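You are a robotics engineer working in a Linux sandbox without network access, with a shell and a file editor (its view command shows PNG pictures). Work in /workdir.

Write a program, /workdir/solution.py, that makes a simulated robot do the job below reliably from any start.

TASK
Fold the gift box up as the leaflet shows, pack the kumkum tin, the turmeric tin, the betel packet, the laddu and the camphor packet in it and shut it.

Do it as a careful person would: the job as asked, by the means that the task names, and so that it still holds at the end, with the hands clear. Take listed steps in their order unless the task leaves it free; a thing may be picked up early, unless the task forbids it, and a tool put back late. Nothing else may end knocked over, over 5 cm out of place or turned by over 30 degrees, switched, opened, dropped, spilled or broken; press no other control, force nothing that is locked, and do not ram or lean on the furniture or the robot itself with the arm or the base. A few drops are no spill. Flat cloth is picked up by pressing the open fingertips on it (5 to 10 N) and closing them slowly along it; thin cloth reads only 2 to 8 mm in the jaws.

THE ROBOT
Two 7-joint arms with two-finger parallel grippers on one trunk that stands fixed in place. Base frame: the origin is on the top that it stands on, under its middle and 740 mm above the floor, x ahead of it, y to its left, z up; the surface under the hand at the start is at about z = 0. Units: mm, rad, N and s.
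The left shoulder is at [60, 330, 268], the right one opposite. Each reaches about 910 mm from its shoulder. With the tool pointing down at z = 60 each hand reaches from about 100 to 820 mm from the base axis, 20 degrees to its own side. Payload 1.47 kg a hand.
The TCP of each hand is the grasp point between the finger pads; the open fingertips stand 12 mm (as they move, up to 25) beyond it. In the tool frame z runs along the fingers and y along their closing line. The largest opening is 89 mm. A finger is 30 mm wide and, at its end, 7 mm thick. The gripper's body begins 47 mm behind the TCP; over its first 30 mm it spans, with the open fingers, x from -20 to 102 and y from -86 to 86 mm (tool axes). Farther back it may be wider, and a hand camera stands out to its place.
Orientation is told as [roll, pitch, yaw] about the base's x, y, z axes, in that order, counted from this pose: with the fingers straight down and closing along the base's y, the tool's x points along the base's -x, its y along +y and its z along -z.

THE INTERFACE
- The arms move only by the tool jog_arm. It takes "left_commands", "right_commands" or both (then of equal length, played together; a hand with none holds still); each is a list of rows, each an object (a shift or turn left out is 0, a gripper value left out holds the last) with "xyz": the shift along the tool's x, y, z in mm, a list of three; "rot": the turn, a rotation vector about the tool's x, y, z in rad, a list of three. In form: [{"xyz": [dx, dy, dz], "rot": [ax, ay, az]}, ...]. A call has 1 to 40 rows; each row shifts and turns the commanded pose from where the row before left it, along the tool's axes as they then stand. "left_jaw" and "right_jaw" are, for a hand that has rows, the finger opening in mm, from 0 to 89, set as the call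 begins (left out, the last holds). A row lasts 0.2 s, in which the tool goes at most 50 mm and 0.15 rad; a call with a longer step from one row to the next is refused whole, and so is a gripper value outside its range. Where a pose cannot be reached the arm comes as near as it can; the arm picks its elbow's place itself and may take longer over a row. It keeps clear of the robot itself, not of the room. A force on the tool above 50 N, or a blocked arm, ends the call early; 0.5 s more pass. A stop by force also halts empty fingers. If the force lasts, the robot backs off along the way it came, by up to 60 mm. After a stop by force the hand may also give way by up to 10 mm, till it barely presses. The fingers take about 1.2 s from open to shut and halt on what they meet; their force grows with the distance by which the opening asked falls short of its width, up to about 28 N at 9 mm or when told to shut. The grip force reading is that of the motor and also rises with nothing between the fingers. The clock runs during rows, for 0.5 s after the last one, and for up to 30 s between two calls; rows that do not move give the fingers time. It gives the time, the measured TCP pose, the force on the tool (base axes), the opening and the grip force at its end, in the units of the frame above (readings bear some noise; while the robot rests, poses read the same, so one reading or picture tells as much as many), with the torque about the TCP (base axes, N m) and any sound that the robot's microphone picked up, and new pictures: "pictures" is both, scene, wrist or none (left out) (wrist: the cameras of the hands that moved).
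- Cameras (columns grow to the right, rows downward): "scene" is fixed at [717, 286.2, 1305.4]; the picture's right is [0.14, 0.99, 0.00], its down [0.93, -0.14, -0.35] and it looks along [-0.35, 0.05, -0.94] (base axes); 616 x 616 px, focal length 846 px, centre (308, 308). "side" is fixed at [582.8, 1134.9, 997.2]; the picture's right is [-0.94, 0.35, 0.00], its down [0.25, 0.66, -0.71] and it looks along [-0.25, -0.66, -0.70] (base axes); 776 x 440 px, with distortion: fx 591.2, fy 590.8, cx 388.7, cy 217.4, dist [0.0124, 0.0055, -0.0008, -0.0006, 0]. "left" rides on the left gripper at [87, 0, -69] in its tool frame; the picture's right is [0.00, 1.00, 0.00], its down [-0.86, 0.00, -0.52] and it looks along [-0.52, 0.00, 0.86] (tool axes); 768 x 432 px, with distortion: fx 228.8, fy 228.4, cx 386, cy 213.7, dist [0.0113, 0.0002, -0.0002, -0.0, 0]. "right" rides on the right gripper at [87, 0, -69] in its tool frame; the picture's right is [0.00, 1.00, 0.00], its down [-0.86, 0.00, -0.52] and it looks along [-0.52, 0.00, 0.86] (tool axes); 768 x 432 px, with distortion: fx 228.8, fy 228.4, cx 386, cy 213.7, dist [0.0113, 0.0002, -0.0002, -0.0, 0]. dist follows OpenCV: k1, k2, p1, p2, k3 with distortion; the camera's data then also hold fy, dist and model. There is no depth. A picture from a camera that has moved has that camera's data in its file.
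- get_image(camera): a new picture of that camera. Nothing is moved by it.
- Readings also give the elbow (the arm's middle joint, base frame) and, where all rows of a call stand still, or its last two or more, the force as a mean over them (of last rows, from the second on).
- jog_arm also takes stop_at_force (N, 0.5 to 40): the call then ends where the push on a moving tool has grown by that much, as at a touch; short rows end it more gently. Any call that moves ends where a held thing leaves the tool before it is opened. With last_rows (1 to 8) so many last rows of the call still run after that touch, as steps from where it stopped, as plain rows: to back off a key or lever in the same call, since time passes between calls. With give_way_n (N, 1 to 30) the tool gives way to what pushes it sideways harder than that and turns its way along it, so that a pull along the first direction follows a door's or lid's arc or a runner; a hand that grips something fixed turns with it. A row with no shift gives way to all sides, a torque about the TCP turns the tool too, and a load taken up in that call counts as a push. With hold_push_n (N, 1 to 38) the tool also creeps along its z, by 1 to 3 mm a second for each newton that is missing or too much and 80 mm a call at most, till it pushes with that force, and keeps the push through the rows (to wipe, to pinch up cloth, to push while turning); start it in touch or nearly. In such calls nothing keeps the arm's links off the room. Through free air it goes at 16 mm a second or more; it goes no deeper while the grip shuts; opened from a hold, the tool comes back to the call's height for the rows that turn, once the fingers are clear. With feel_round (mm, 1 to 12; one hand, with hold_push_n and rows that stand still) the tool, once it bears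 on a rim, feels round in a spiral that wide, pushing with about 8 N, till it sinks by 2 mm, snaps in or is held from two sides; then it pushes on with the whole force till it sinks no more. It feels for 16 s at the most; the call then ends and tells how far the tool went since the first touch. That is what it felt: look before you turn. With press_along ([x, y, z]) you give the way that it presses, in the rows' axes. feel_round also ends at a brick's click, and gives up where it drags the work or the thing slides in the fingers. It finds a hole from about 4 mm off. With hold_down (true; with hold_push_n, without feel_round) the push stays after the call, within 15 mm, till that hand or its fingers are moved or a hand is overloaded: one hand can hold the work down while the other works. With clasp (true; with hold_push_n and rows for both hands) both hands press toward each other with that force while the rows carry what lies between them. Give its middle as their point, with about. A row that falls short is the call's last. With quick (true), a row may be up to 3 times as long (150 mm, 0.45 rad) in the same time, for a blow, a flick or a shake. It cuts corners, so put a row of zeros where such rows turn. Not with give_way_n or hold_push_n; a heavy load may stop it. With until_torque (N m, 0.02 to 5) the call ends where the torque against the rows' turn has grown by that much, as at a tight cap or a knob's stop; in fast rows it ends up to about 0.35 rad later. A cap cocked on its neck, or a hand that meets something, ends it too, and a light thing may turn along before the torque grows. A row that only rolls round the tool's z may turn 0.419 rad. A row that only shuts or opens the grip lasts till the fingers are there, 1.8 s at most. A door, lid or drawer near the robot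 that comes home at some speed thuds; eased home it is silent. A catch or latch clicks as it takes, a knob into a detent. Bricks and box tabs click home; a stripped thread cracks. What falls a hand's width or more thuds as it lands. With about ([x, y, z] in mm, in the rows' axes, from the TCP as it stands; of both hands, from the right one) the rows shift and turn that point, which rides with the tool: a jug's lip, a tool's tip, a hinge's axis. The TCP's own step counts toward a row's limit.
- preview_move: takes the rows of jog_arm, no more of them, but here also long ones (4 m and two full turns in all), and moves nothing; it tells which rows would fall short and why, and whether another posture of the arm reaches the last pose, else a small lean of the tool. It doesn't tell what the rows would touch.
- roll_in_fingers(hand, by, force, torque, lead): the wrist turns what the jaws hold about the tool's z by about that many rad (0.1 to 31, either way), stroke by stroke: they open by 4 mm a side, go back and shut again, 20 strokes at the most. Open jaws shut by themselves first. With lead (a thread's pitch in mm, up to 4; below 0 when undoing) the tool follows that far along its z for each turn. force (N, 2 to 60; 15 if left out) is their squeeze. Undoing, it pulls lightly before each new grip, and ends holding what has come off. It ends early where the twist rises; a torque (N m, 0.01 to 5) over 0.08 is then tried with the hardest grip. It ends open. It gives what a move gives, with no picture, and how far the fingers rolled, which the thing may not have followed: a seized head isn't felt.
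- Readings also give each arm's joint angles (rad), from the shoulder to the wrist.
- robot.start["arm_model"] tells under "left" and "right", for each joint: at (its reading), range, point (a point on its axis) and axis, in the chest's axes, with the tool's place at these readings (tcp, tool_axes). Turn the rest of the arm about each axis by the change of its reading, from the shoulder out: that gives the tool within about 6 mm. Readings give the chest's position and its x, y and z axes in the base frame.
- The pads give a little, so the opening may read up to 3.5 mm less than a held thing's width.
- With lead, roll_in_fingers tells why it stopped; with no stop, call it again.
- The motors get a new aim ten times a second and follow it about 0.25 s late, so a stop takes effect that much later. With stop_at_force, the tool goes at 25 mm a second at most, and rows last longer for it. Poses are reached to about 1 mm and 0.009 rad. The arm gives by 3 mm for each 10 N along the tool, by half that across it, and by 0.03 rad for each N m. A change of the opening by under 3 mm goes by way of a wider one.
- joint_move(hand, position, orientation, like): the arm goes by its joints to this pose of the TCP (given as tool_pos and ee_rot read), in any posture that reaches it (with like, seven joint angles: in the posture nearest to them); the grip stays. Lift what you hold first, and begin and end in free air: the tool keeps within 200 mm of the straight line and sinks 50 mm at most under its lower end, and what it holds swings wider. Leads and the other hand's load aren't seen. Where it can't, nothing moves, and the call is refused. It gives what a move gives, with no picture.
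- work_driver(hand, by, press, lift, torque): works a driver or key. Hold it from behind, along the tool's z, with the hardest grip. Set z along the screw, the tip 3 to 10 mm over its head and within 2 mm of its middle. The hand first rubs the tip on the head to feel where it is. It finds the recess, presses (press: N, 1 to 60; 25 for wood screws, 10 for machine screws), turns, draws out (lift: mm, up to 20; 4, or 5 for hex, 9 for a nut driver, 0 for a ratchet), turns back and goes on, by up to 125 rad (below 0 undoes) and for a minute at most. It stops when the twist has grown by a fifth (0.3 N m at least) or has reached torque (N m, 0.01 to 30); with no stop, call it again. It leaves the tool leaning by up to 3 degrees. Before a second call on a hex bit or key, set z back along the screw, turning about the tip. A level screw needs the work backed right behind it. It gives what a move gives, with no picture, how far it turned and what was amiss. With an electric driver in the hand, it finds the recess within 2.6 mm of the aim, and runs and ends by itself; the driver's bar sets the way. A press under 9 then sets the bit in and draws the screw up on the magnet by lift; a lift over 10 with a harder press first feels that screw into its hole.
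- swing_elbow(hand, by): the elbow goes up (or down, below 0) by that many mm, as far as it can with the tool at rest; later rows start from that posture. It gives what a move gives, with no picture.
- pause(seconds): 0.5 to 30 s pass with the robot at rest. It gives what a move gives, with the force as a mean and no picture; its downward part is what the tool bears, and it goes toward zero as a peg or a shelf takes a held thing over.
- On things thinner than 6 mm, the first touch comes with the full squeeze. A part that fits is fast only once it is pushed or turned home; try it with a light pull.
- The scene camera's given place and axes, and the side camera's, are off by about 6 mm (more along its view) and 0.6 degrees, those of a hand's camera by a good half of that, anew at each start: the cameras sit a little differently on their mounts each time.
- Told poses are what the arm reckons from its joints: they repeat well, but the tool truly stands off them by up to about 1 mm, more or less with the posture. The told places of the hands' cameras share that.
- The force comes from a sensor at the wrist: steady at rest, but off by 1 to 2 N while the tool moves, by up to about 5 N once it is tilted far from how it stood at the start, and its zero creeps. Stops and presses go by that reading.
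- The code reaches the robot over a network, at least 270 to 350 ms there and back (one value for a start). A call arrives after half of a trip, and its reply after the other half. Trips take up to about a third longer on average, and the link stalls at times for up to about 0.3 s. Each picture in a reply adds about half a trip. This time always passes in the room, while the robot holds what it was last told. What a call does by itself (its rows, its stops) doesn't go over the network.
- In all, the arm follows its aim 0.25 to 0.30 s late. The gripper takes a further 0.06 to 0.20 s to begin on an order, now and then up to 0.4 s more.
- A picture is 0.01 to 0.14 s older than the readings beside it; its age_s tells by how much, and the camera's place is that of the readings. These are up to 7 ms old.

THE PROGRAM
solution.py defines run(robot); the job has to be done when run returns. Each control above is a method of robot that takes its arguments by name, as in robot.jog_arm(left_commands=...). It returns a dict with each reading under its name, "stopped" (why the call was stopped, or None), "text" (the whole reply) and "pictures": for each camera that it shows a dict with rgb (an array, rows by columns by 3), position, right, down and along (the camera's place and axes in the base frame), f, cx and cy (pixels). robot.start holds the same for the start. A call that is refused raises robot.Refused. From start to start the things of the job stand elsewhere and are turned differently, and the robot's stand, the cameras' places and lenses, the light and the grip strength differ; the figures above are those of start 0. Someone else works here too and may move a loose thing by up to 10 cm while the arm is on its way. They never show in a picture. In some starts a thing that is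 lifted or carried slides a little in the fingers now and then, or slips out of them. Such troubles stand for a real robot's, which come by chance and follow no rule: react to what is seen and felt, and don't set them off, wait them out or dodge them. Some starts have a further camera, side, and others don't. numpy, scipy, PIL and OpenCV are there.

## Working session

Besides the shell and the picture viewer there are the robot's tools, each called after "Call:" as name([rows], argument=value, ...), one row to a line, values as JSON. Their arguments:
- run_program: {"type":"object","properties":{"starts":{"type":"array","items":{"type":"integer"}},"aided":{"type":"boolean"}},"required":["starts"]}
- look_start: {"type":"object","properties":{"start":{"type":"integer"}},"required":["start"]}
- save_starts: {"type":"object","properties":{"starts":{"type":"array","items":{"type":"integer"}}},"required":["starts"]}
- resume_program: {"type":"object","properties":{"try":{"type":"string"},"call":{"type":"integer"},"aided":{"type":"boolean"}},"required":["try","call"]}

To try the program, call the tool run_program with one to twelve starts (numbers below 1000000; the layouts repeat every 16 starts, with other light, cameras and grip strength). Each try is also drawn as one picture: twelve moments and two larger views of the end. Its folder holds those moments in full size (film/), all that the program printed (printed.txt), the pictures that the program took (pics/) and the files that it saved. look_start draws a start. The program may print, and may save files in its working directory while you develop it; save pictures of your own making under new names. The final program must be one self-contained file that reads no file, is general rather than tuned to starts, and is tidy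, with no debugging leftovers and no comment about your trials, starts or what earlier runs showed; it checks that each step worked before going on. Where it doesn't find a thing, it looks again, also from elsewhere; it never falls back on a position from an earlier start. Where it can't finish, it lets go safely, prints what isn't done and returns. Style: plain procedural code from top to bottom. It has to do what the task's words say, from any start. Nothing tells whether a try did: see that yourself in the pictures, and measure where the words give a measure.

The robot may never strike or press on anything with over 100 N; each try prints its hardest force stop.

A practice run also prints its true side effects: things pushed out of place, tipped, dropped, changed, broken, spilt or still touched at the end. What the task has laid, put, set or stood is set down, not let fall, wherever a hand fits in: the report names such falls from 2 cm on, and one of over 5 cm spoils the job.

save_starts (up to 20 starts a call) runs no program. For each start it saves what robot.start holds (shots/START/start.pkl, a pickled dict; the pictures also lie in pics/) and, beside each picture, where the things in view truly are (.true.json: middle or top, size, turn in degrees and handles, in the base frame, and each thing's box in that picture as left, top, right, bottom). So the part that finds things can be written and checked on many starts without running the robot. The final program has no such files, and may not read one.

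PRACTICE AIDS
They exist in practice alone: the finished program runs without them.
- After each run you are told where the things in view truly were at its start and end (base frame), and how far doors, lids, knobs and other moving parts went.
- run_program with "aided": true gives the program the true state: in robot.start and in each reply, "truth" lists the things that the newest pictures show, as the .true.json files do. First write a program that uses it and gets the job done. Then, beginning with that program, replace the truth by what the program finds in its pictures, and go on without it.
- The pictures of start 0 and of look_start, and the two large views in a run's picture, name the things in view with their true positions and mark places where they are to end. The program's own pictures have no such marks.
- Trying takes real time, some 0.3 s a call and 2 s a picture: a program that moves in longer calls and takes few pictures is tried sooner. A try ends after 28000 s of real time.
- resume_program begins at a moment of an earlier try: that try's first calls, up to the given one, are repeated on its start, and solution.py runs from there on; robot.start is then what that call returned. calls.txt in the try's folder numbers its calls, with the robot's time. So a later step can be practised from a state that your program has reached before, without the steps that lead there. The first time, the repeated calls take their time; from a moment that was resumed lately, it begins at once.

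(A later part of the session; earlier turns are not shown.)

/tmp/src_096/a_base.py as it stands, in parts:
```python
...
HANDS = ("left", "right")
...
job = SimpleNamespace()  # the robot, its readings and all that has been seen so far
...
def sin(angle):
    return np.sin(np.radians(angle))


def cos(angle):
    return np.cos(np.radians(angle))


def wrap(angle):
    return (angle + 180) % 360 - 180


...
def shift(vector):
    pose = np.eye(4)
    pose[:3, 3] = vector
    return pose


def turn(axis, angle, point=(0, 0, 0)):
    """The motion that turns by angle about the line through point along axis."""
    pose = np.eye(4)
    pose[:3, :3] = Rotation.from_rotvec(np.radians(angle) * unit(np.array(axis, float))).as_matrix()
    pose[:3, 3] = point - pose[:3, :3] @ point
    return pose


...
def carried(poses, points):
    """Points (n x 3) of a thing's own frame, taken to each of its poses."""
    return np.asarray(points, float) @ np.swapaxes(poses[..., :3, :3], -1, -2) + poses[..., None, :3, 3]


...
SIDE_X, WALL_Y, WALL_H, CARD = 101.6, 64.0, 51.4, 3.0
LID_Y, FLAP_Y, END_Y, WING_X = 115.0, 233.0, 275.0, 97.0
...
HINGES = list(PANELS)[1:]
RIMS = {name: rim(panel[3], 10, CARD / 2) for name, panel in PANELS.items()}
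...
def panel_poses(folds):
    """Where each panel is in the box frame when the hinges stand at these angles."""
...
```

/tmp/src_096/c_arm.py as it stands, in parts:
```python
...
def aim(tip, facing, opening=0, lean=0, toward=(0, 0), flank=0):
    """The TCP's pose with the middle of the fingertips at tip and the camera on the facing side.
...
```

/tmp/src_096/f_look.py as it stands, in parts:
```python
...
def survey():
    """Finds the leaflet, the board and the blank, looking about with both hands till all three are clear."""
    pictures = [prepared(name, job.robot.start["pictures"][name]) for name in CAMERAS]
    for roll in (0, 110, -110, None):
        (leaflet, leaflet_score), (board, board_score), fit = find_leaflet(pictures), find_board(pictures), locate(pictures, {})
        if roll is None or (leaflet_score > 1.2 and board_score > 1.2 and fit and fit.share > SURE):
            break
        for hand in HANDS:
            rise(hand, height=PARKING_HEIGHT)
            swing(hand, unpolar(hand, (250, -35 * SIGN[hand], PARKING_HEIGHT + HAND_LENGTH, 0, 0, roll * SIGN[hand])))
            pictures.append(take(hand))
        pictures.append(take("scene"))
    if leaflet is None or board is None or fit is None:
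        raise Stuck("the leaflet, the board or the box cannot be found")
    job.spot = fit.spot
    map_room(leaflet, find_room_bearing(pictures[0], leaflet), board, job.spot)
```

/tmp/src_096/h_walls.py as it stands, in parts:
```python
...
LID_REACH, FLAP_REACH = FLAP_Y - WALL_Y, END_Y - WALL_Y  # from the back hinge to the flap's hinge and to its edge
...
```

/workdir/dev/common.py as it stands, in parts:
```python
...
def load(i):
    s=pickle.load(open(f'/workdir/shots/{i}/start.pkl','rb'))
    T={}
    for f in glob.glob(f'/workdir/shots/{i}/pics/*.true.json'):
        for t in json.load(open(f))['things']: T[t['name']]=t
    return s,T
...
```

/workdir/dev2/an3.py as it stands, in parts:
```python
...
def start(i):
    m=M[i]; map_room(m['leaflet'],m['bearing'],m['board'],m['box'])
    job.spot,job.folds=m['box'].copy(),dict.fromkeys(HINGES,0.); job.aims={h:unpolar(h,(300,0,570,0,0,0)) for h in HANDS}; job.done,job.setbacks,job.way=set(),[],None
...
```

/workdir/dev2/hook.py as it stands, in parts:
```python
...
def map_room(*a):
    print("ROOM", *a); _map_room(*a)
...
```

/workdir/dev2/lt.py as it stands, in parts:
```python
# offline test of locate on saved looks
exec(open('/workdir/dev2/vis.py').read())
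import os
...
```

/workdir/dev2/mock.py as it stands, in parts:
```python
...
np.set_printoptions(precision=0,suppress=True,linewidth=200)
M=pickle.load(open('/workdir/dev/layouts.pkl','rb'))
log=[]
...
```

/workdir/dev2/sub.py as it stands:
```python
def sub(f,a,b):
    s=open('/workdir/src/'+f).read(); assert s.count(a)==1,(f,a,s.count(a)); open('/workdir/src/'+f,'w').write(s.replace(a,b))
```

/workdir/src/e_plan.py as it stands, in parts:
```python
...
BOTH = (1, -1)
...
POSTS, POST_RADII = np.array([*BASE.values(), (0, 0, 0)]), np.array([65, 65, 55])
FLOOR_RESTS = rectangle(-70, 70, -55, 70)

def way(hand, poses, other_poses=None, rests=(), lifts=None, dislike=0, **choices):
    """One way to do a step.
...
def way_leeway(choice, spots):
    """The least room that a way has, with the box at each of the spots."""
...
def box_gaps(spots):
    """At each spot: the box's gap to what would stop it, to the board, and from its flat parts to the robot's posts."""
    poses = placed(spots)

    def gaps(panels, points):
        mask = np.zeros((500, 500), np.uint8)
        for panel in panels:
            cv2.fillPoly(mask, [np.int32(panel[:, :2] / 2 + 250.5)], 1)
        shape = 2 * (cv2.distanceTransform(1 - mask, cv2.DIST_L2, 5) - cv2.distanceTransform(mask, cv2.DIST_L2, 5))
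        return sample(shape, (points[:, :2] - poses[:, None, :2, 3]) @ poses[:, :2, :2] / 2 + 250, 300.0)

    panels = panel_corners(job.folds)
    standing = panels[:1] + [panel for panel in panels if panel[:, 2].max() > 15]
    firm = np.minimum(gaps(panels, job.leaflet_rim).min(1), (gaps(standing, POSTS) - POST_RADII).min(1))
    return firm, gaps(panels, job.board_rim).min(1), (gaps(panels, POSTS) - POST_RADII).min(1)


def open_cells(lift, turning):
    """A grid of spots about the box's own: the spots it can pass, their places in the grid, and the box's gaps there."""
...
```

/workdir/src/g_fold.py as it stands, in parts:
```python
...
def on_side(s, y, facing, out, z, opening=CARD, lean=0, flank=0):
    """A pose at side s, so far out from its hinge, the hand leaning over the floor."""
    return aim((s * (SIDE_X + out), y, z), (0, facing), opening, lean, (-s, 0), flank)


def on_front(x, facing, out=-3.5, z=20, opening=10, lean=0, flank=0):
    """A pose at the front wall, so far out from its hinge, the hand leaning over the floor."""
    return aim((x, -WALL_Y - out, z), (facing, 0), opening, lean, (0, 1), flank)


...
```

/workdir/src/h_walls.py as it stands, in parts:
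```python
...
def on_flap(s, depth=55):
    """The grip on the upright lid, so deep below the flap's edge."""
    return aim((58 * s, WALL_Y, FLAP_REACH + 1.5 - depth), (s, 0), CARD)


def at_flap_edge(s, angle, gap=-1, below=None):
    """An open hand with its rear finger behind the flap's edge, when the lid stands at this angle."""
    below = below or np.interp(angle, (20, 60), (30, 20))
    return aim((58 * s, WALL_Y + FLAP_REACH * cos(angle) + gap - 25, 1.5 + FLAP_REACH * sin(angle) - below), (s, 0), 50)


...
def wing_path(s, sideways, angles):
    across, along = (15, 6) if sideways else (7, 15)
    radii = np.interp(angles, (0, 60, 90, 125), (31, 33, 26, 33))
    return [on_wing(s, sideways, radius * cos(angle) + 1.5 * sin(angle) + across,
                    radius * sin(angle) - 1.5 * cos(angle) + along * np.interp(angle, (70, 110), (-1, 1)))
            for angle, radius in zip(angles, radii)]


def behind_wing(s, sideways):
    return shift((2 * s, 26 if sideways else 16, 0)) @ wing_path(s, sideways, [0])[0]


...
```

```bash
cd /workdir; sed -i 's/unpolar(hand, (250, -35 \* SIGN\[hand\]/unpolar(hand, (345, -35 * SIGN[hand]/' src/f_look.py; cat dev2/why.py; python3 dev2/why.py 11
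```

```text
src=open('/workdir/dev2/mock.py').read().split('for i in map(int')
exec(src[0])
def explain(ways,spot):
    rooms=[way_leeway(c,spot[None])[0] for c in ways]; c=ways[int(np.argmax(rooms))]; B=placed(spot)
    print('  spot',spot,'best %.0f'%max(rooms),c.hand,getattr(c,'s',0),getattr(c,'sideways',''),'table %.0f'%(on_table(carried(B,c.rests))+30))
    if c.lifts:
        posts=carried(np.linalg.inv(B),POSTS)[...,:2]; print('   lifts',2*(np.linalg.norm(posts-np.clip(posts,c.lifts[::2],c.lifts[1::2]),axis=-1)-POST_RADII)+ENOUGH)
    for k in range(len(c.keys[c.hand])):
        out=[];arms=[]
        for h,keys in c.keys.items():
            j,s,b=posture(h,B@keys[k]); arms.append(b); m=np.append(margins(h,j,s,b),above_board(b)+ENOUGH)
            if m.min()<12: out.append('%s%s span %.0f j%s'%(h[0],m,s,j))
        if len(arms)==2 and gap_between(*arms,skip=7)<12: out.append('gap %.0f'%gap_between(*arms,skip=7))
        if out: print('   key',k,*out)
def picture(name,spot):
    im=np.full((900,1000,3),255,np.uint8); P=lambda p: np.int32(np.stack([500-p[...,1]/2,600-p[...,0]/2],-1))
    for c in panel_corners(job.folds): cv2.fillPoly(im,[P(carried(placed(spot),c))],(0,200,230)); cv2.polylines(im,[P(carried(placed(spot),c))],1,(0,0,0))
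    cv2.polylines(im,[P(job.board_rim)],1,(200,0,200),2); cv2.polylines(im,[P(job.leaflet_rim)],1,(0,150,0),2)
    for p,r in zip(POSTS,POST_RADII): cv2.circle(im,tuple(map(int,P(p))),int(r/2),(90,90,90),2)
    for lim,col in ((job.table,(255,0,0)),(job.walls,(0,0,255))):
        a=job.room_axes.T; q=np.array([a[i]*lim[i]+a[(i+1)%4]*lim[(i+1)%4] for i in range(4)]); cv2.polylines(im,[P(q)],1,col,1)
    cv2.imwrite(name,im[130:830,50:950])
_pm=plan_move
def plan_move(ways,later,grips,lift):
    g,route,room=_pm(ways,later,grips,lift)
    if room<ENOUGH and (g is None or True):
        print('PLAN lift',lift,'room %.0f'%room,len(ways),'ways',g and (g.hand,g.at,route[-1])); explain(ways,job.spot if g is None else route[-1]); picture('/tmp/why%d.png'%i,job.spot if g is None else route[-1])
    return g,route,room
def seek(g): raise Stuck('enough')
exec('for i in map(int'+src[1])
PLAN lift 0 room -16 16 ways None
  spot [217.  73. 172.] best -16 right -1 0 table 81
   lifts [356. 173.  30.]
   key 0 l[143.  -8.  74. 164. 185.] span 430 j[  83.   22.    0.  120.    0.   38. -105.] gap 11
   key 1 gap -16
   key 2 l[129.  29. 321.  -7. 166.] span 274 j[  69.  -40.   -0.  154.    0.   66. -119.] gap -4
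   key 3 l[152. -11. 269.  58. 133.] span 297 j[  74.  -26.   -0.  149.    0.   56. -114.]
   key 4 l[152. -11. 269.  58. 133.] span 297 j[  74.  -26.   -0.  149.    0.   56. -114.]
   key 5 l[152. -11. 269.  58. 133.] span 297 j[  74.  -26.   -0.  149.    0.   56. -114.]
   key 6 l[152. -11. 269.  58. 133.] span 297 j[  74.  -26.   -0.  149.    0.   56. -114.]
   key 7 l[152. -11. 269.  58. 133.] span 297 j[  74.  -26.   -0.  149.    0.   56. -114.]
   key 8 l[152. -11. 269.  58. 133.] span 297 j[  74.  -26.   -0.  149.    0.   56. -114.]
PLAN lift 260 room -0 16 ways ('right', 'front', array([232.,  58., 330.]))
  spot [232.  58. 330.] best -0 left -1 1 table 81
   lifts [173. 724. 242.]
   key 5 l[142.   3. 386.  -0. 247.] span 310 j[  87.  -45.   -0.  147.  -19.  108. -125.]
   key 6 l[112.   3. 351.   2. 232.] span 257 j[  86.  -44.   -0.  157.  -19.   96. -122.]
   key 7 l[ 69.   3. 316.  21. 220.] span 214 j[  85.  -38.   -0.  166.  -19.   82. -118.]
   key 8 l[137.   0. 293.  91. 154.] span 282 j[  79.  -19.   -0.  152.  -22.   75. -120.]
PLAN lift 0 room -0 16 ways None
  spot [232.  58. 330.] best -0 left -1 1 table 81
   lifts [173. 724. 242.]
   key 5 l[142.   3. 386.  -0. 247.] span 310 j[  87.  -45.   -0.  147.  -19.  108. -125.]
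   key 6 l[112.   3. 351.   2. 232.] span 257 j[  86.  -44.   -0.  157.  -19.   96. -122.]
   key 7 l[ 69.   3. 316.  21. 220.] span 214 j[  85.  -38.   -0.  166.  -19.   82. -118.]
   key 8 l[137.   0. 293.  91. 154.] span 282 j[  79.  -19.   -0.  152.  -22.   75. -120.]
PLAN lift 260 room -0 16 ways None
  spot [232.  58. 330.] best -0 left -1 1 table 81
   lifts [173. 724. 242.]
   key 5 l[142.   3. 386.  -0. 247.] span 310 j[  87.  -45.   -0.  147.  -19.  108. -125.]
   key 6 l[112.   3. 351.   2. 232.] span 257 j[  86.  -44.   -0.  157.  -19.   96. -122.]
   key 7 l[ 69.   3. 316.  21. 220.] span 214 j[  85.  -38.   -0.  166.  -19.   82. -118.]
   key 8 l[137.   0. 293.  91. 154.] span 282 j[  79.  -19.   -0.  152.  -22.   75. -120.]
PLAN lift 0 room -24 8 ways ('right', 'front', array([262.,  73., 307.]))
  spot [262.  73. 307.] best -24 right 1 0 table 56
   lifts [254. 698. 408.]
   key 2 l[-15.  76. 390. -24. 173.] span 271 j[ 50. -41.  -0. 154.  -0.  66. 177.]
   key 3 l[ 21.  89. 406.  -5. 180.] span 259 j[ 38. -37.  -0. 157.  -0.  60. 165.]
   key 4 l[ 21.  89. 406.  -5. 180.] span 259 j[ 38. -37.  -0. 157.  -0.  60. 165.]
   key 5 r[ -4. 198.  98. 115. 237.] span 451 j[ 37.  -4.  -0. 115.  19.  60. 173.] l[ 21.  89. 406.  -5. 180.] span 259 j[ 38. -37.  -0. 157.  -0.  60. 165.]
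   key 6 r[  8. 195.  98. 119. 167.] span 419 j[ 38.  -0.  -0. 123.  21.  49. 169.] l[ 21.  89. 406.  -5. 180.] span 259 j[ 38. -37.  -0. 157.  -0.  60. 165.]
   key 7 l[ 21.  89. 406.  -5. 180.] span 259 j[ 38. -37.  -0. 157.  -0.  60. 165.]
   key 8 r[ -2. 154.  98. 119.  97.] span 348 j[ 48.  -3.  -0. 139.  25.  34. 173.] l[ 21.  89. 406.  -5. 180.] span 259 j[ 38. -37.  -0. 157.  -0.  60. 165.]
PLAN lift 260 room -24 8 ways ('right', 'front', array([262.,  73., 307.]))
  spot [262.  73. 307.] best -24 right 1 0 table 56
   lifts [254. 698. 408.]
   key 2 l[-15.  76. 390. -24. 173.] span 271 j[ 50. -41.  -0. 154.  -0.  66. 177.]
   key 3 l[ 21.  89. 406.  -5. 180.] span 259 j[ 38. -37.  -0. 157.  -0.  60. 165.]
   key 4 l[ 21.  89. 406.  -5. 180.] span 259 j[ 38. -37.  -0. 157.  -0.  60. 165.]
   key 5 r[ -4. 198.  98. 115. 237.] span 451 j[ 37.  -4.  -0. 115.  19.  60. 173.] l[ 21.  89. 406.  -5. 180.] span 259 j[ 38. -37.  -0. 157.  -0.  60. 165.]
   key 6 r[  8. 195.  98. 119. 167.] span 419 j[ 38.  -0.  -0. 123.  21.  49. 169.] l[ 21.  89. 406.  -5. 180.] span 259 j[ 38. -37.  -0. 157.  -0.  60. 165.]
   key 7 l[ 21.  89. 406.  -5. 180.] span 259 j[ 38. -37.  -0. 157.  -0.  60. 165.]
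   key 8 r[ -2. 154.  98. 119.  97.] span 348 j[ 48.  -3.  -0. 139.  25.  34. 173.] l[ 21.  89. 406.  -5. 180.] span 259 j[ 38. -37.  -0. 157.  -0.  60. 165.]
PLAN lift 0 room -24 8 ways None
  spot [262.  73. 307.] best -24 right 1 0 table 56
   lifts [254. 698. 408.]
   key 2 l[-15.  76. 390. -24. 173.] span 271 j[ 50. -41.  -0. 154.  -0.  66. 177.]
   key 3 l[ 21.  89. 406.  -5. 180.] span 259 j[ 38. -37.  -0. 157.  -0.  60. 165.]
   key 4 l[ 21.  89. 406.  -5. 180.] span 259 j[ 38. -37.  -0. 157.  -0.  60. 165.]
   key 5 r[ -4. 198.  98. 115. 237.] span 451 j[ 37.  -4.  -0. 115.  19.  60. 173.] l[ 21.  89. 406.  -5. 180.] span 259 j[ 38. -37.  -0. 157.  -0.  60. 165.]
   key 6 r[  8. 195.  98. 119. 167.] span 419 j[ 38.  -0.  -0. 123.  21.  49. 169.] l[ 21.  89. 406.  -5. 180.] span 259 j[ 38. -37.  -0. 157.  -0.  60. 165.]
   key 7 l[ 21.  89. 406.  -5. 180.] span 259 j[ 38. -37.  -0. 157.  -0.  60. 165.]
   key 8 r[ -2. 154.  98. 119.  97.] span 348 j[ 48.  -3.  -0. 139.  25.  34. 173.] l[ 21.  89. 406.  -5. 180.] span 259 j[ 38. -37.  -0. 157.  -0.  60. 165.]
PLAN lift 260 room -24 8 ways None
  spot [262.  73. 307.] best -24 right 1 0 table 56
   lifts [254. 698. 408.]
   key 2 l[-15.  76. 390. -24. 173.] span 271 j[ 50. -41.  -0. 154.  -0.  66. 177.]
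   key 3 l[ 21.  89. 406.  -5. 180.] span 259 j[ 38. -37.  -0. 157.  -0.  60. 165.]
   key 4 l[ 21.  89. 406.  -5. 180.] span 259 j[ 38. -37.  -0. 157.  -0.  60. 165.]
   key 5 r[ -4. 198.  98. 115. 237.] span 451 j[ 37.  -4.  -0. 115.  19.  60. 173.] l[ 21.  89. 406.  -5. 180.] span 259 j[ 38. -37.  -0. 157.  -0.  60. 165.]
   key 6 r[  8. 195.  98. 119. 167.] span 419 j[ 38.  -0.  -0. 123.  21.  49. 169.] l[ 21.  89. 406.  -5. 180.] span 259 j[ 38. -37.  -0. 157.  -0.  60. 165.]
   key 7 l[ 21.  89. 406.  -5. 180.] span 259 j[ 38. -37.  -0. 157.  -0.  60. 165.]
   key 8 r[ -2. 154.  98. 119.  97.] span 348 j[ 48.  -3.  -0. 139.  25.  34. 173.] l[ 21.  89. 406.  -5. 180.] span 259 j[ 38. -37.  -0. 157.  -0.  60. 165.]
11 t44 calls 0 rows 0 lift:l13 move(rsi n9>[246. 121. 104.]) crease:l30 move(rsi n5>[291.  91. 120.]) lift:r26 crease:r31 ear:l30 ear:r15 move(rsi n3>[283. 102. 120.]) ear:r28 ear:r49 move(rsi n12>[202.  -2. 172.]) tipf:l20 move(rsi n11>[232.  73. 127.]) FRONT:r22 move(rfr n7>[217.  73. 172.]) tipb:r30 CARRY(rfr n24>[232.  58. -30.]) WING:l-0 move(rfr n6>[262.  73. -53.]) WING:r-24 FLAP:r26 STUCK no room
```

View /workdir/runs/097_start11/film.png

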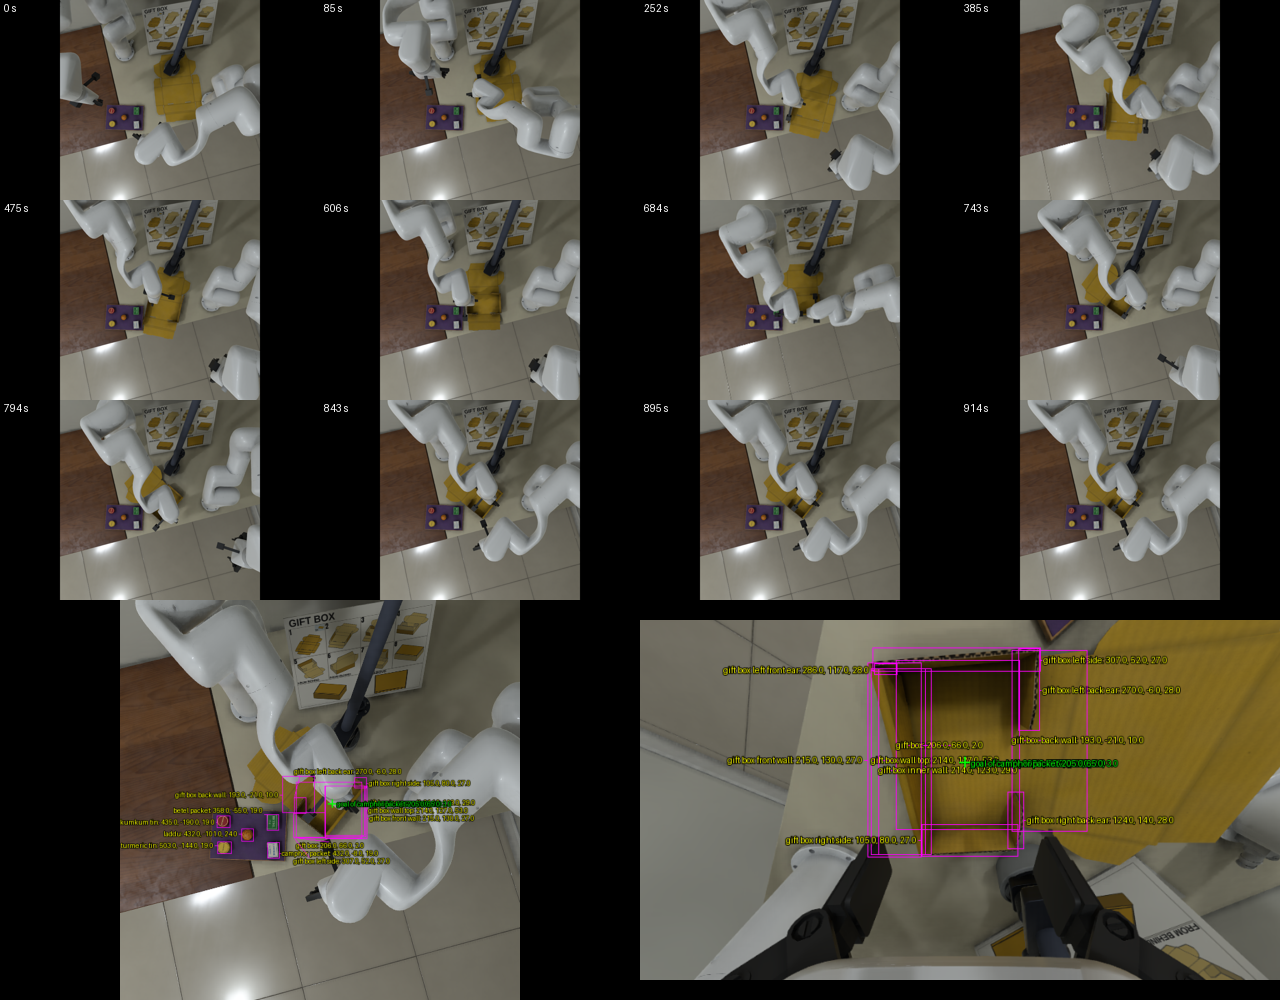

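```bash
cd /workdir; cat > /tmp/g4.py <<'E'
exec(open('dev2/vis.py').read())
M=pickle.load(open('/workdir/dev/layouts.pkl','rb'))
def variant(s,tray,hx,hf,back):
    def edge(angle,gap=12):
        below=np.interp(angle,(20,60),(30,20))
        return aim((hx*s,WALL_Y+FLAP_REACH*cos(angle)+gap-25,1.5+FLAP_REACH*sin(angle)-below),(hf*s,0),50)
    hold=aim((hx*s,WALL_Y,FLAP_REACH+1.5-55),(hf*s,0),CARD)
    T=on_front(tray[1]*s,tray[2]*s) if tray[0]=='f' else on_side(tray[1]*s,-20,tray[2],0,25)
    ways=[]
    for sideways in (0,1):
        pairs=[(T,edge(a)) for a in (back,50,98)]+[(p,hold) for p in (shift(Z*100)@T,*[shift(z*Z)@behind_wing(s,sideways) for z in (140,70,0)],*wing_path(s,sideways,[170]))]
        ways+=[way(h,*zip(*pairs),lifts=(-140,140,0,END_Y)) for h in HANDS]
    return ways
for i in map(int,sys.argv[1:]):
    m=M[i]; map_room(m['leaflet'],m['bearing'],m['board'],m['box']); job.setbacks=[]
    job.spot=np.array([232.,58,330]); job.folds=dict.fromkeys(HINGES,0.); job.folds.update({n:88 for n in HINGES if n[0] in('side','ear')},front=90,top=72,inner=107,back=20)
    CELL=np.array([20,20,10]); spots,cells,off,gap,posts=open_cells(260,True); spots=spots[off]; spots=spots[(np.abs(spots[:,1])<420)&(spots[:,0]<600)]; print('layout',i,len(spots))
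    for hx,hf in ((-58,-1),(-58,1),(-15,-1)):
        for tray in (('f',50,1),('f',50,-1),('f',-50,-1),('f',-50,1),('s',1,1),('s',1,-1)):
            out=[]
            for s in BOTH:
                r=np.array([way_leeway(c,spots) for c in variant(s,tray,hx,hf,20)]); k=np.unravel_index(r.argmax(),r.shape)
                out.append('s%d best %3.0f n%4d w%d %s'%(s,r.max(),(r.max(0)>10).sum(),k[0],np.round([*spots[k[1],:2],wrap(spots[k[1],2])])))
            print(hx,hf,tray,*out,sep=' | ',flush=True)
E
(python3 /tmp/g4.py 11 > /tmp/a.txt & python3 /tmp/g4.py 13 > /tmp/b.txt; wait); cat /tmp/a.txt /tmp/b.txt
```

```text
layout 11 633
-58 | -1 | ('f', 50, 1) | s1 best -19 n   0 w0 [192. 138. -80.] | s-1 best  -0 n   0 w2 [232.  58. -30.]
-58 | -1 | ('f', 50, -1) | s1 best -19 n   0 w0 [192. 138. -80.] | s-1 best  -0 n   0 w2 [232.  58. -30.]
-58 | -1 | ('f', -50, -1) | s1 best -15 n   0 w0 [172.  78. -60.] | s-1 best  -3 n   0 w3 [252.  78. -20.]
-58 | -1 | ('f', -50, 1) | s1 best -15 n   0 w0 [172.  78. -60.] | s-1 best  -3 n   0 w3 [252.  78. -20.]
-58 | -1 | ('s', 1, 1) | s1 best -11 n   0 w2 [ 172.  178. -100.] | s-1 best  -3 n   0 w3 [252.  78. -20.]
-58 | -1 | ('s', 1, -1) | s1 best -11 n   0 w2 [ 172.  178. -100.] | s-1 best  -3 n   0 w3 [252.  78. -20.]
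-58 | 1 | ('f', 50, 1) | s1 best -19 n   0 w0 [192. 138. -80.] | s-1 best  -0 n   0 w2 [232.  58. -30.]
-58 | 1 | ('f', 50, -1) | s1 best -19 n   0 w0 [192. 138. -80.] | s-1 best  -0 n   0 w2 [232.  58. -30.]
-58 | 1 | ('f', -50, -1) | s1 best -12 n   0 w0 [172.  78. -60.] | s-1 best -16 n   0 w3 [252.  58.   0.]
-58 | 1 | ('f', -50, 1) | s1 best -12 n   0 w0 [172.  78. -60.] | s-1 best -16 n   0 w3 [252.  58.   0.]
-58 | 1 | ('s', 1, 1) | s1 best -11 n   0 w2 [ 172.  178. -100.] | s-1 best  -1 n   0 w0 [ 212. -362. -100.]
-58 | 1 | ('s', 1, -1) | s1 best -11 n   0 w2 [ 172.  178. -100.] | s-1 best  -3 n   0 w0 [ 212. -342. -110.]
-15 | -1 | ('f', 50, 1) | s1 best   3 n   0 w3 [292.  98. -50.] | s-1 best  -3 n   0 w3 [252.  78. -20.]
-15 | -1 | ('f', 50, -1) | s1 best   3 n   0 w3 [292.  98. -50.] | s-1 best  -3 n   0 w3 [252.  78. -20.]
-15 | -1 | ('f', -50, -1) | s1 best   3 n   0 w3 [292.  98. -50.] | s-1 best  -3 n   0 w3 [252.  78. -20.]
-15 | -1 | ('f', -50, 1) | s1 best   3 n   0 w3 [292.  98. -50.] | s-1 best  -3 n   0 w3 [252.  78. -20.]
-15 | -1 | ('s', 1, 1) | s1 best   3 n   0 w3 [292.  98. -50.] | s-1 best  -3 n   0 w3 [252.  78. -20.]
-15 | -1 | ('s', 1, -1) | s1 best   3 n   0 w3 [292.  98. -50.] | s-1 best  -3 n   0 w3 [252.  78. -20.]
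layout 13 1390
-58 | -1 | ('f', 50, 1) | s1 best  46 n  28 w2 [372. 238. 120.] | s-1 best  -0 n   0 w2 [232.  58. -30.]
-58 | -1 | ('f', 50, -1) | s1 best  46 n  26 w2 [372. 238. 120.] | s-1 best   5 n   0 w0 [192.  58. -20.]
-58 | -1 | ('f', -50, -1) | s1 best  -3 n   0 w1 [272. 158. -40.] | s-1 best  -1 n   0 w3 [312. 158.  10.]
-58 | -1 | ('f', -50, 1) | s1 best  -0 n   0 w3 [232. 158. -50.] | s-1 best  -1 n   0 w3 [312. 158.  10.]
-58 | -1 | ('s', 1, 1) | s1 best  48 n  32 w2 [392. 258. 120.] | s-1 best   5 n   0 w0 [232.  58. -10.]
-58 | -1 | ('s', 1, -1) | s1 best  48 n  30 w2 [392. 258. 120.] | s-1 best   5 n   0 w0 [232.  58. -10.]
-58 | 1 | ('f', 50, 1) | s1 best  37 n  55 w3 [232. 178. -40.] | s-1 best   2 n   0 w0 [ 272.  358. -130.]
-58 | 1 | ('f', 50, -1) | s1 best  37 n  56 w3 [232. 178. -40.] | s-1 best   2 n   0 w0 [ 272.  358. -130.]
-58 | 1 | ('f', -50, -1) | s1 best  32 n  28 w1 [272. 158. -20.] | s-1 best -11 n   0 w0 [292. 218. 150.]
-58 | 1 | ('f', -50, 1) | s1 best  32 n  33 w1 [272. 158. -20.] | s-1 best -11 n   0 w0 [292. 218. 150.]
-58 | 1 | ('s', 1, 1) | s1 best  48 n  83 w2 [392. 258. 130.] | s-1 best   7 n   0 w1 [332. 218. 130.]
-58 | 1 | ('s', 1, -1) | s1 best  48 n  49 w2 [392. 258. 130.] | s-1 best  20 n   8 w1 [332. 258. 140.]
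-15 | -1 | ('f', 50, 1) | s1 best  36 n  27 w1 [232. 218. -70.] | s-1 best  -1 n   0 w3 [312. 158.  10.]
-15 | -1 | ('f', 50, -1) | s1 best  29 n  23 w2 [372. 238. 130.] | s-1 best  -1 n   0 w3 [312. 158.  10.]
-15 | -1 | ('f', -50, -1) | s1 best  -6 n   0 w1 [252. 178. -40.] | s-1 best  -1 n   0 w3 [312. 158.  10.]
-15 | -1 | ('f', -50, 1) | s1 best   8 n   0 w3 [232. 158. -50.] | s-1 best  -1 n   0 w3 [312. 158.  10.]
-15 | -1 | ('s', 1, 1) | s1 best  46 n  37 w1 [212. 218. -80.] | s-1 best   4 n   0 w0 [192.  58. -20.]
-15 | -1 | ('s', 1, -1) | s1 best  46 n  34 w1 [212. 218. -80.] | s-1 best   0 n   0 w0 [232.  58. -10.]
```

```bash
cd /workdir; cat > /tmp/e2.py <<'E'
exec(open('/workdir/dev2/sub.py').read())
sub('e_plan.py','''    def gaps(panels, points):
        mask = np.zeros((500, 500), np.uint8)
        for panel in panels:
            cv2.fillPoly(mask, [np.int32(panel[:, :2] / 2 + 250.5)], 1)
''','''    def gaps(panels, points):
        mask = np.zeros((500, 500), np.uint8)
        for panel in filter(len, panels):
            cv2.fillPoly(mask, [np.int32(panel[:, :2] / 2 + 250.5)], 1)
''')
sub('e_plan.py','''    firm = np.minimum(gaps(panels, job.leaflet_rim).min(1), (gaps(standing, POSTS) - POST_RADII).min(1))
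    return firm, gaps(panels, job.board_rim).min(1), (gaps(panels, POSTS) - POST_RADII).min(1)
''','''    rims = [carried(pose, RIMS[name][0]) for name, pose in panel_poses(job.folds).items()]
    low = [points[points[:, 2] < OVER_GIFTS] for points in rims]
    firm = np.minimum(gaps(panels, job.leaflet_rim).min(1), (gaps(standing, POSTS) - POST_RADII).min(1))
    return firm, gaps(low, job.board_rim).min(1), (gaps(panels, POSTS) - POST_RADII).min(1)
''')
sub('e_plan.py','''FLOOR_RESTS = ''','''OVER_GIFTS = 55  # from this height on, the lid may hang over the board
FLOOR_RESTS = ''')
E
python3 /tmp/e2.py; sed -i 's/back=20)/back=38)/; s/hx,hf,20)/hx,hf,38)/; s/((-58,-1),(-58,1),(-15,-1))/((-58,-1),(-15,-1))/; s/((.f.,50,1),(.f.,50,-1),(.f.,-50,-1),(.f.,-50,1),(.s.,1,1),(.s.,1,-1))/(("f",50,1),("f",50,-1),("f",-50,-1),("s",1,1))/' /tmp/g4.py; (python3 /tmp/g4.py 11 0 1 > /tmp/a.txt & python3 /tmp/g4.py 13 8 12 > /tmp/b.txt; wait); cat /tmp/a.txt /tmp/b.txt
```

```text
layout 11 1434
-58 | -1 | ('f', 50, 1) | s1 best   2 n   0 w3 [ 272.  118. -140.] | s-1 best   4 n   0 w2 [ 232. -362. -140.]
-58 | -1 | ('f', 50, -1) | s1 best   2 n   0 w3 [ 272.  118. -140.] | s-1 best  -0 n   0 w2 [232.  58. -30.]
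-58 | -1 | ('f', -50, -1) | s1 best -16 n   0 w0 [192.  58. -60.] | s-1 best  -3 n   0 w3 [252.  78. -20.]
-58 | -1 | ('s', 1, 1) | s1 best  15 n   3 w1 [ 292. -322.  -40.] | s-1 best  12 n   1 w0 [ 212. -362. -110.]
-15 | -1 | ('f', 50, 1) | s1 best   3 n   0 w3 [292.  98. -50.] | s-1 best  -3 n   0 w3 [252.  78. -20.]
-15 | -1 | ('f', 50, -1) | s1 best   3 n   0 w3 [292.  98. -50.] | s-1 best  -3 n   0 w3 [252.  78. -20.]
-15 | -1 | ('f', -50, -1) | s1 best   3 n   0 w3 [292.  98. -50.] | s-1 best  -3 n   0 w3 [252.  78. -20.]
-15 | -1 | ('s', 1, 1) | s1 best  12 n   1 w2 [ 252.  118. -130.] | s-1 best  13 n   1 w0 [ 252.  118. -160.]
layout 0 963
-58 | -1 | ('f', 50, 1) | s1 best  41 n  46 w1 [252. 238. -70.] | s-1 best   3 n   0 w1 [332. 118.  40.]
-58 | -1 | ('f', 50, -1) | s1 best  34 n  33 w2 [352. 198. 120.] | s-1 best   7 n   0 w1 [372. 158.  50.]
-58 | -1 | ('f', -50, -1) | s1 best  10 n   1 w3 [292. 178. -40.] | s-1 best   7 n   0 w1 [372. 158.  50.]
-58 | -1 | ('s', 1, 1) | s1 best  48 n  71 w2 [372. 218. 120.] | s-1 best  17 n   4 w0 [ 232.  238. -140.]
-15 | -1 | ('f', 50, 1) | s1 best  47 n  61 w3 [272. 238. -50.] | s-1 best  -1 n   0 w3 [312. 158.  10.]
-15 | -1 | ('f', 50, -1) | s1 best  44 n  46 w3 [272. 238. -50.] | s-1 best  -1 n   0 w3 [312. 158.  10.]
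-15 | -1 | ('f', -50, -1) | s1 best  10 n   1 w3 [292. 178. -40.] | s-1 best  -1 n   0 w3 [312. 158.  10.]
-15 | -1 | ('s', 1, 1) | s1 best  61 n  98 w1 [232. 218. -80.] | s-1 best  14 n   1 w0 [ 172.  158. -160.]
layout 1 1759
-58 | -1 | ('f', 50, 1) | s1 best  61 n 155 w3 [292. 298. -50.] | s-1 best  29 n   3 w1 [412. 238.  30.]
-58 | -1 | ('f', 50, -1) | s1 best  57 n 120 w3 [312. 298. -40.] | s-1 best  29 n   4 w1 [412. 238.  30.]
-58 | -1 | ('f', -50, -1) | s1 best  25 n  10 w3 [352. 278. -20.] | s-1 best  14 n   1 w1 [372. 218.  30.]
-58 | -1 | ('s', 1, 1) | s1 best  64 n 233 w1 [272. 278. -80.] | s-1 best  39 n  13 w1 [412. 238.  30.]
-15 | -1 | ('f', 50, 1) | s1 best  56 n 173 w3 [312. 298. -30.] | s-1 best  29 n   3 w1 [412. 238.  30.]
-15 | -1 | ('f', 50, -1) | s1 best  56 n 134 w3 [312. 298. -30.] | s-1 best  29 n   3 w1 [412. 238.  30.]
-15 | -1 | ('f', -50, -1) | s1 best  12 n   3 w3 [392. 258. -20.] | s-1 best   3 n   0 w1 [332. 178.  20.]
-15 | -1 | ('s', 1, 1) | s1 best  68 n 265 w3 [292. 298. -50.] | s-1 best  30 n   6 w1 [412. 238.  30.]
layout 13 2285
-58 | -1 | ('f', 50, 1) | s1 best  59 n 124 w3 [292. 298. -50.] | s-1 best  25 n   1 w1 [372. 218.  30.]
-58 | -1 | ('f', 50, -1) | s1 best  48 n  93 w3 [312. 298. -40.] | s-1 best  25 n   1 w1 [372. 218.  30.]
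-58 | -1 | ('f', -50, -1) | s1 best  14 n   3 w3 [352. 258. -20.] | s-1 best   6 n   0 w3 [352. 198.  10.]
-58 | -1 | ('s', 1, 1) | s1 best  65 n 206 w1 [272. 298. -80.] | s-1 best  25 n   6 w1 [372. 218.  30.]
-15 | -1 | ('f', 50, 1) | s1 best  56 n 152 w3 [312. 298. -30.] | s-1 best  25 n   1 w1 [372. 218.  30.]
-15 | -1 | ('f', 50, -1) | s1 best  56 n 108 w3 [312. 298. -30.] | s-1 best  25 n   1 w1 [372. 218.  30.]
-15 | -1 | ('f', -50, -1) | s1 best   9 n   0 w3 [372. 258. -20.] | s-1 best   6 n   0 w3 [352. 198.  10.]
-15 | -1 | ('s', 1, 1) | s1 best  62 n 249 w3 [272. 318. -50.] | s-1 best  25 n   2 w1 [372. 218.  30.]
layout 8 2555
-58 | -1 | ('f', 50, 1) | s1 best  69 n 273 w3 [332. 298. -40.] | s-1 best  44 n  25 w1 [412. 218.  30.]
-58 | -1 | ('f', 50, -1) | s1 best  69 n 235 w3 [332. 298. -40.] | s-1 best  44 n  41 w1 [412. 218.  30.]
-58 | -1 | ('f', -50, -1) | s1 best  24 n  35 w3 [372. 218. -30.] | s-1 best  25 n  17 w1 [392. 218.  30.]
-58 | -1 | ('s', 1, 1) | s1 best  77 n 390 w1 [292. 258. -80.] | s-1 best  60 n  69 w1 [432. 178.  40.]
-15 | -1 | ('f', 50, 1) | s1 best  56 n 271 w3 [312. 298. -30.] | s-1 best  36 n  22 w1 [392. 198.  30.]
-15 | -1 | ('f', 50, -1) | s1 best  56 n 237 w3 [312. 298. -30.] | s-1 best  36 n  33 w1 [392. 198.  30.]
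-15 | -1 | ('f', -50, -1) | s1 best  13 n   9 w3 [352. 158.  20.] | s-1 best   9 n   0 w1 [352. 178.  20.]
-15 | -1 | ('s', 1, 1) | s1 best  72 n 394 w3 [312. 278. -50.] | s-1 best  50 n  45 w1 [452. 218.  50.]
layout 12 3115
-58 | -1 | ('f', 50, 1) | s1 best  69 n 360 w3 [332. 298. -40.] | s-1 best  46 n  39 w1 [432. 238.  30.]
-58 | -1 | ('f', 50, -1) | s1 best  69 n 322 w3 [332. 298. -40.] | s-1 best  48 n  58 w1 [432. 258.  40.]
-58 | -1 | ('f', -50, -1) | s1 best  24 n  22 w3 [352. 238. -30.] | s-1 best  25 n  19 w1 [392. 218.  30.]
-58 | -1 | ('s', 1, 1) | s1 best  79 n 553 w1 [292. 258. -80.] | s-1 best  70 n  87 w1 [452. 218.  40.]
-15 | -1 | ('f', 50, 1) | s1 best  56 n 316 w3 [312. 298. -30.] | s-1 best  36 n  35 w1 [392. 198.  30.]
-15 | -1 | ('f', 50, -1) | s1 best  56 n 275 w3 [312. 298. -30.] | s-1 best  36 n  48 w1 [392. 198.  30.]
-15 | -1 | ('f', -50, -1) | s1 best  13 n   7 w3 [352. 158.  20.] | s-1 best   9 n   0 w1 [352. 178.  20.]
-15 | -1 | ('s', 1, 1) | s1 best  72 n 511 w3 [312. 278. -50.] | s-1 best  50 n  59 w1 [452. 218.  50.]
```

```bash
cd /workdir; cat > /tmp/g4.py <<'E'
exec(open('dev2/vis.py').read())
M=pickle.load(open('/workdir/dev/layouts.pkl','rb'))
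def variant(s,tray,tilt,back):
    R=turn(-X,tilt,(0,WALL_Y,CARD/2))
    hold=R@on_flap(-s)
    T=on_front(tray[1]*s,tray[2]*s) if tray[0]=='f' else on_side(tray[1]*s,-20,tray[2],0,25)
    ways=[]
    for sideways in (0,1):
        pairs=[(T,at_flap_edge(-s,a,12)) for a in (back,50,102)]+[(p,hold) for p in (shift(Z*100)@T,*[R@shift(z*Z)@behind_wing(s,sideways) for z in (140,70,0)],R@wing_path(s,sideways,[170])[0])]
        ways+=[way(h,*zip(*pairs),lifts=(-140,140,0,END_Y)) for h in HANDS]
    return ways
for i in map(int,sys.argv[2:]):
    back=int(sys.argv[1])
    m=M[i]; map_room(m['leaflet'],m['bearing'],m['board'],m['box']); job.setbacks=[]
    job.spot=np.array([232.,58,330]); job.folds=dict.fromkeys(HINGES,0.); job.folds.update({n:88 for n in HINGES if n[0] in('side','ear')},front=90,top=72,inner=107,back=back)
    CELL=np.array([15,15,7.5]); spots,cells,off,gap,posts=open_cells(260,True); spots=spots[off]; spots=spots[(np.abs(spots[:,1])<420)&(spots[:,0]<600)]; print('layout',i,len(spots),'back',back)
    for tilt in (0,17,34):
        for tray in (('f',50,1),('s',1,1),('s',1,-1)):
            out=[]
            for s in BOTH:
                r=np.array([way_leeway(c,spots) for c in variant(s,tray,tilt,back)]); k=np.unravel_index(r.argmax(),r.shape)
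                out.append('s%d best %3.0f n%4d w%d %s'%(s,r.max(),(r.max(0)>10).sum(),k[0],np.round([*spots[k[1],:2],wrap(spots[k[1],2])])))
            print(tilt,tray,*out,sep=' | ',flush=True)
E
(python3 /tmp/g4.py 38 11 0 > /tmp/a.txt & python3 /tmp/g4.py 20 11 0 > /tmp/b.txt; wait); cat /tmp/a.txt /tmp/b.txt
```

```text
layout 11 3352 back 38
0 | ('f', 50, 1) | s1 best  -0 n   0 w3 [ 262.  118. -135.] | s-1 best  -0 n   0 w2 [232.  58. -30.]
0 | ('s', 1, 1) | s1 best   9 n   0 w2 [ 232.  133. -112.] | s-1 best  12 n   2 w0 [ 217. -362. -105.]
0 | ('s', 1, -1) | s1 best   9 n   0 w2 [ 232.  133. -112.] | s-1 best  11 n   1 w0 [ 262.  118. -150.]
17 | ('f', 50, 1) | s1 best  -0 n   0 w3 [ 262.  133. -135.] | s-1 best  -8 n   0 w0 [157.  28. -90.]
17 | ('s', 1, 1) | s1 best  10 n   1 w2 [ 232.   88. -142.] | s-1 best  12 n   1 w2 [ 217. -362. -105.]
17 | ('s', 1, -1) | s1 best  10 n   1 w2 [ 232.   88. -142.] | s-1 best   6 n   0 w2 [ 217. -362. -112.]
34 | ('f', 50, 1) | s1 best  -4 n   0 w1 [ 202.   58. -120.] | s-1 best   8 n   0 w0 [217.  43. -52.]
34 | ('s', 1, 1) | s1 best  -4 n   0 w1 [ 202.   58. -120.] | s-1 best  -4 n   0 w0 [ 217. -347.  -90.]
34 | ('s', 1, -1) | s1 best  -6 n   0 w1 [ 247.  118. -128.] | s-1 best -16 n   0 w1 [ 157. -122.  -68.]
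layout 0 2295 back 38
0 | ('f', 50, 1) | s1 best  39 n  83 w2 [352. 193. 112.] | s-1 best  11 n   1 w2 [247.  58. -30.]
0 | ('s', 1, 1) | s1 best  48 n 116 w2 [367. 208. 112.] | s-1 best  15 n   3 w1 [367. 148.  45.]
0 | ('s', 1, -1) | s1 best  48 n 106 w2 [367. 208. 112.] | s-1 best  15 n   3 w1 [367. 148.  45.]
17 | ('f', 50, 1) | s1 best  46 n  67 w3 [277. 238. -60.] | s-1 best   4 n   0 w3 [337. 118.  38.]
17 | ('s', 1, 1) | s1 best  46 n 100 w3 [277. 238. -60.] | s-1 best   4 n   0 w3 [337. 118.  38.]
17 | ('s', 1, -1) | s1 best  46 n  90 w3 [277. 238. -60.] | s-1 best   4 n   0 w3 [337. 118.  38.]
34 | ('f', 50, 1) | s1 best  25 n  19 w3 [232. 208. -82.] | s-1 best   5 n   0 w0 [187.  88. -52.]
34 | ('s', 1, 1) | s1 best  33 n  51 w1 [ 232.  238. -105.] | s-1 best   6 n   0 w0 [ 172.  163. -165.]
34 | ('s', 1, -1) | s1 best  33 n  44 w1 [ 232.  238. -105.] | s-1 best   6 n   0 w0 [ 172.  163. -165.]
layout 11 1663 back 20
0 | ('f', 50, 1) | s1 best -23 n   0 w3 [277.  88. -60.] | s-1 best  -0 n   0 w2 [232.  58. -30.]
0 | ('s', 1, 1) | s1 best -15 n   0 w0 [ 187.  163. -128.] | s-1 best  -0 n   0 w3 [262.  88. -15.]
0 | ('s', 1, -1) | s1 best -15 n   0 w0 [ 187.  163. -128.] | s-1 best  -3 n   0 w0 [ 217. -347. -105.]
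17 | ('f', 50, 1) | s1 best -20 n   0 w0 [202. 148. -82.] | s-1 best -14 n   0 w0 [187. -17.  -8.]
17 | ('s', 1, 1) | s1 best -11 n   0 w2 [ 172.  148. -128.] | s-1 best  -3 n   0 w0 [ 202. -362. -105.]
17 | ('s', 1, -1) | s1 best -11 n   0 w2 [ 172.  148. -128.] | s-1 best  -3 n   0 w0 [ 217. -347. -105.]
34 | ('f', 50, 1) | s1 best -21 n   0 w0 [142. 148. -98.] | s-1 best  10 n   0 w0 [217.  58. -52.]
34 | ('s', 1, 1) | s1 best -16 n   0 w2 [ 157.  148. -150.] | s-1 best -16 n   0 w2 [ 202. -362.  -98.]
34 | ('s', 1, -1) | s1 best -16 n   0 w2 [ 157.  148. -150.] | s-1 best -21 n   0 w1 [202.  73. 172.]
layout 0 1151 back 20
0 | ('f', 50, 1) | s1 best  35 n  21 w2 [352. 193. 120.] | s-1 best  11 n   1 w2 [247.  58. -30.]
0 | ('s', 1, 1) | s1 best  46 n  21 w2 [367. 208. 120.] | s-1 best  11 n   1 w2 [247.  58. -30.]
0 | ('s', 1, -1) | s1 best  46 n  21 w2 [367. 208. 120.] | s-1 best  11 n   1 w2 [247.  58. -30.]
17 | ('f', 50, 1) | s1 best   5 n   0 w1 [187. 178. -82.] | s-1 best -12 n   0 w0 [217. 133. -52.]
17 | ('s', 1, 1) | s1 best   5 n   0 w1 [187. 178. -82.] | s-1 best -12 n   0 w0 [352. 133.  45.]
17 | ('s', 1, -1) | s1 best   5 n   0 w1 [187. 178. -82.] | s-1 best -11 n   0 w0 [367. 133.  45.]
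34 | ('f', 50, 1) | s1 best   5 n   0 w1 [187. 178. -82.] | s-1 best   5 n   0 w0 [187.  88. -52.]
34 | ('s', 1, 1) | s1 best   5 n   0 w1 [187. 178. -82.] | s-1 best  -7 n   0 w0 [ 157.  178. -165.]
34 | ('s', 1, -1) | s1 best   5 n   0 w1 [187. 178. -82.] | s-1 best  -7 n   0 w0 [ 157.  178. -165.]
```

```bash
cd /workdir; ls runs/097_start4 runs/097_start4/film runs/097_start4/pics; cat runs/097_start4/calls.txt | cut -c1-400; python3 - <<'E'
import pickle,numpy as np
M=pickle.load(open('/workdir/dev/layouts.pkl','rb'))
for i in range(16): print(i,{k:np.round(v) for k,v in M[i].items()})
s=pickle.load(open('shots/4/start.pkl','rb')); print({k:v for k,v in s.items() if k.startswith('right')})
E
```

```text
runs/097_start4:
calls.txt
film
film.png
looks.pkl
pics
printed.txt
solution.py

runs/097_start4/film:
00_0s.png
01_0s.png
02_5s.png
03_5s.png
04_5s.png
05_11s.png
06_11s.png
07_16s.png
08_16s.png
09_16s.png
10_16s.png
11_16s.png

runs/097_start4/pics:
000_left.json
000_left.png
000_right.json
000_right.png
000_scene.json
000_scene.png
000_side.json
000_side.png
005_left.json
005_left.png
1 5.3 s jog_arm
2 7.8 s joint_move
3 10.1 s joint_move
4 10.5 s get_image
5 12.2 s jog_arm
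6 15.5 s joint_moveAttributeError: 'dict' object has no attribute 'rint'

The above exception was the direct cause of the following exception:

Traceback (most recent call last):
  File "<stdin>", line 3, in <module>
TypeError: loop of ufunc does not support argument 0 of type dict which has no callable rint method
```

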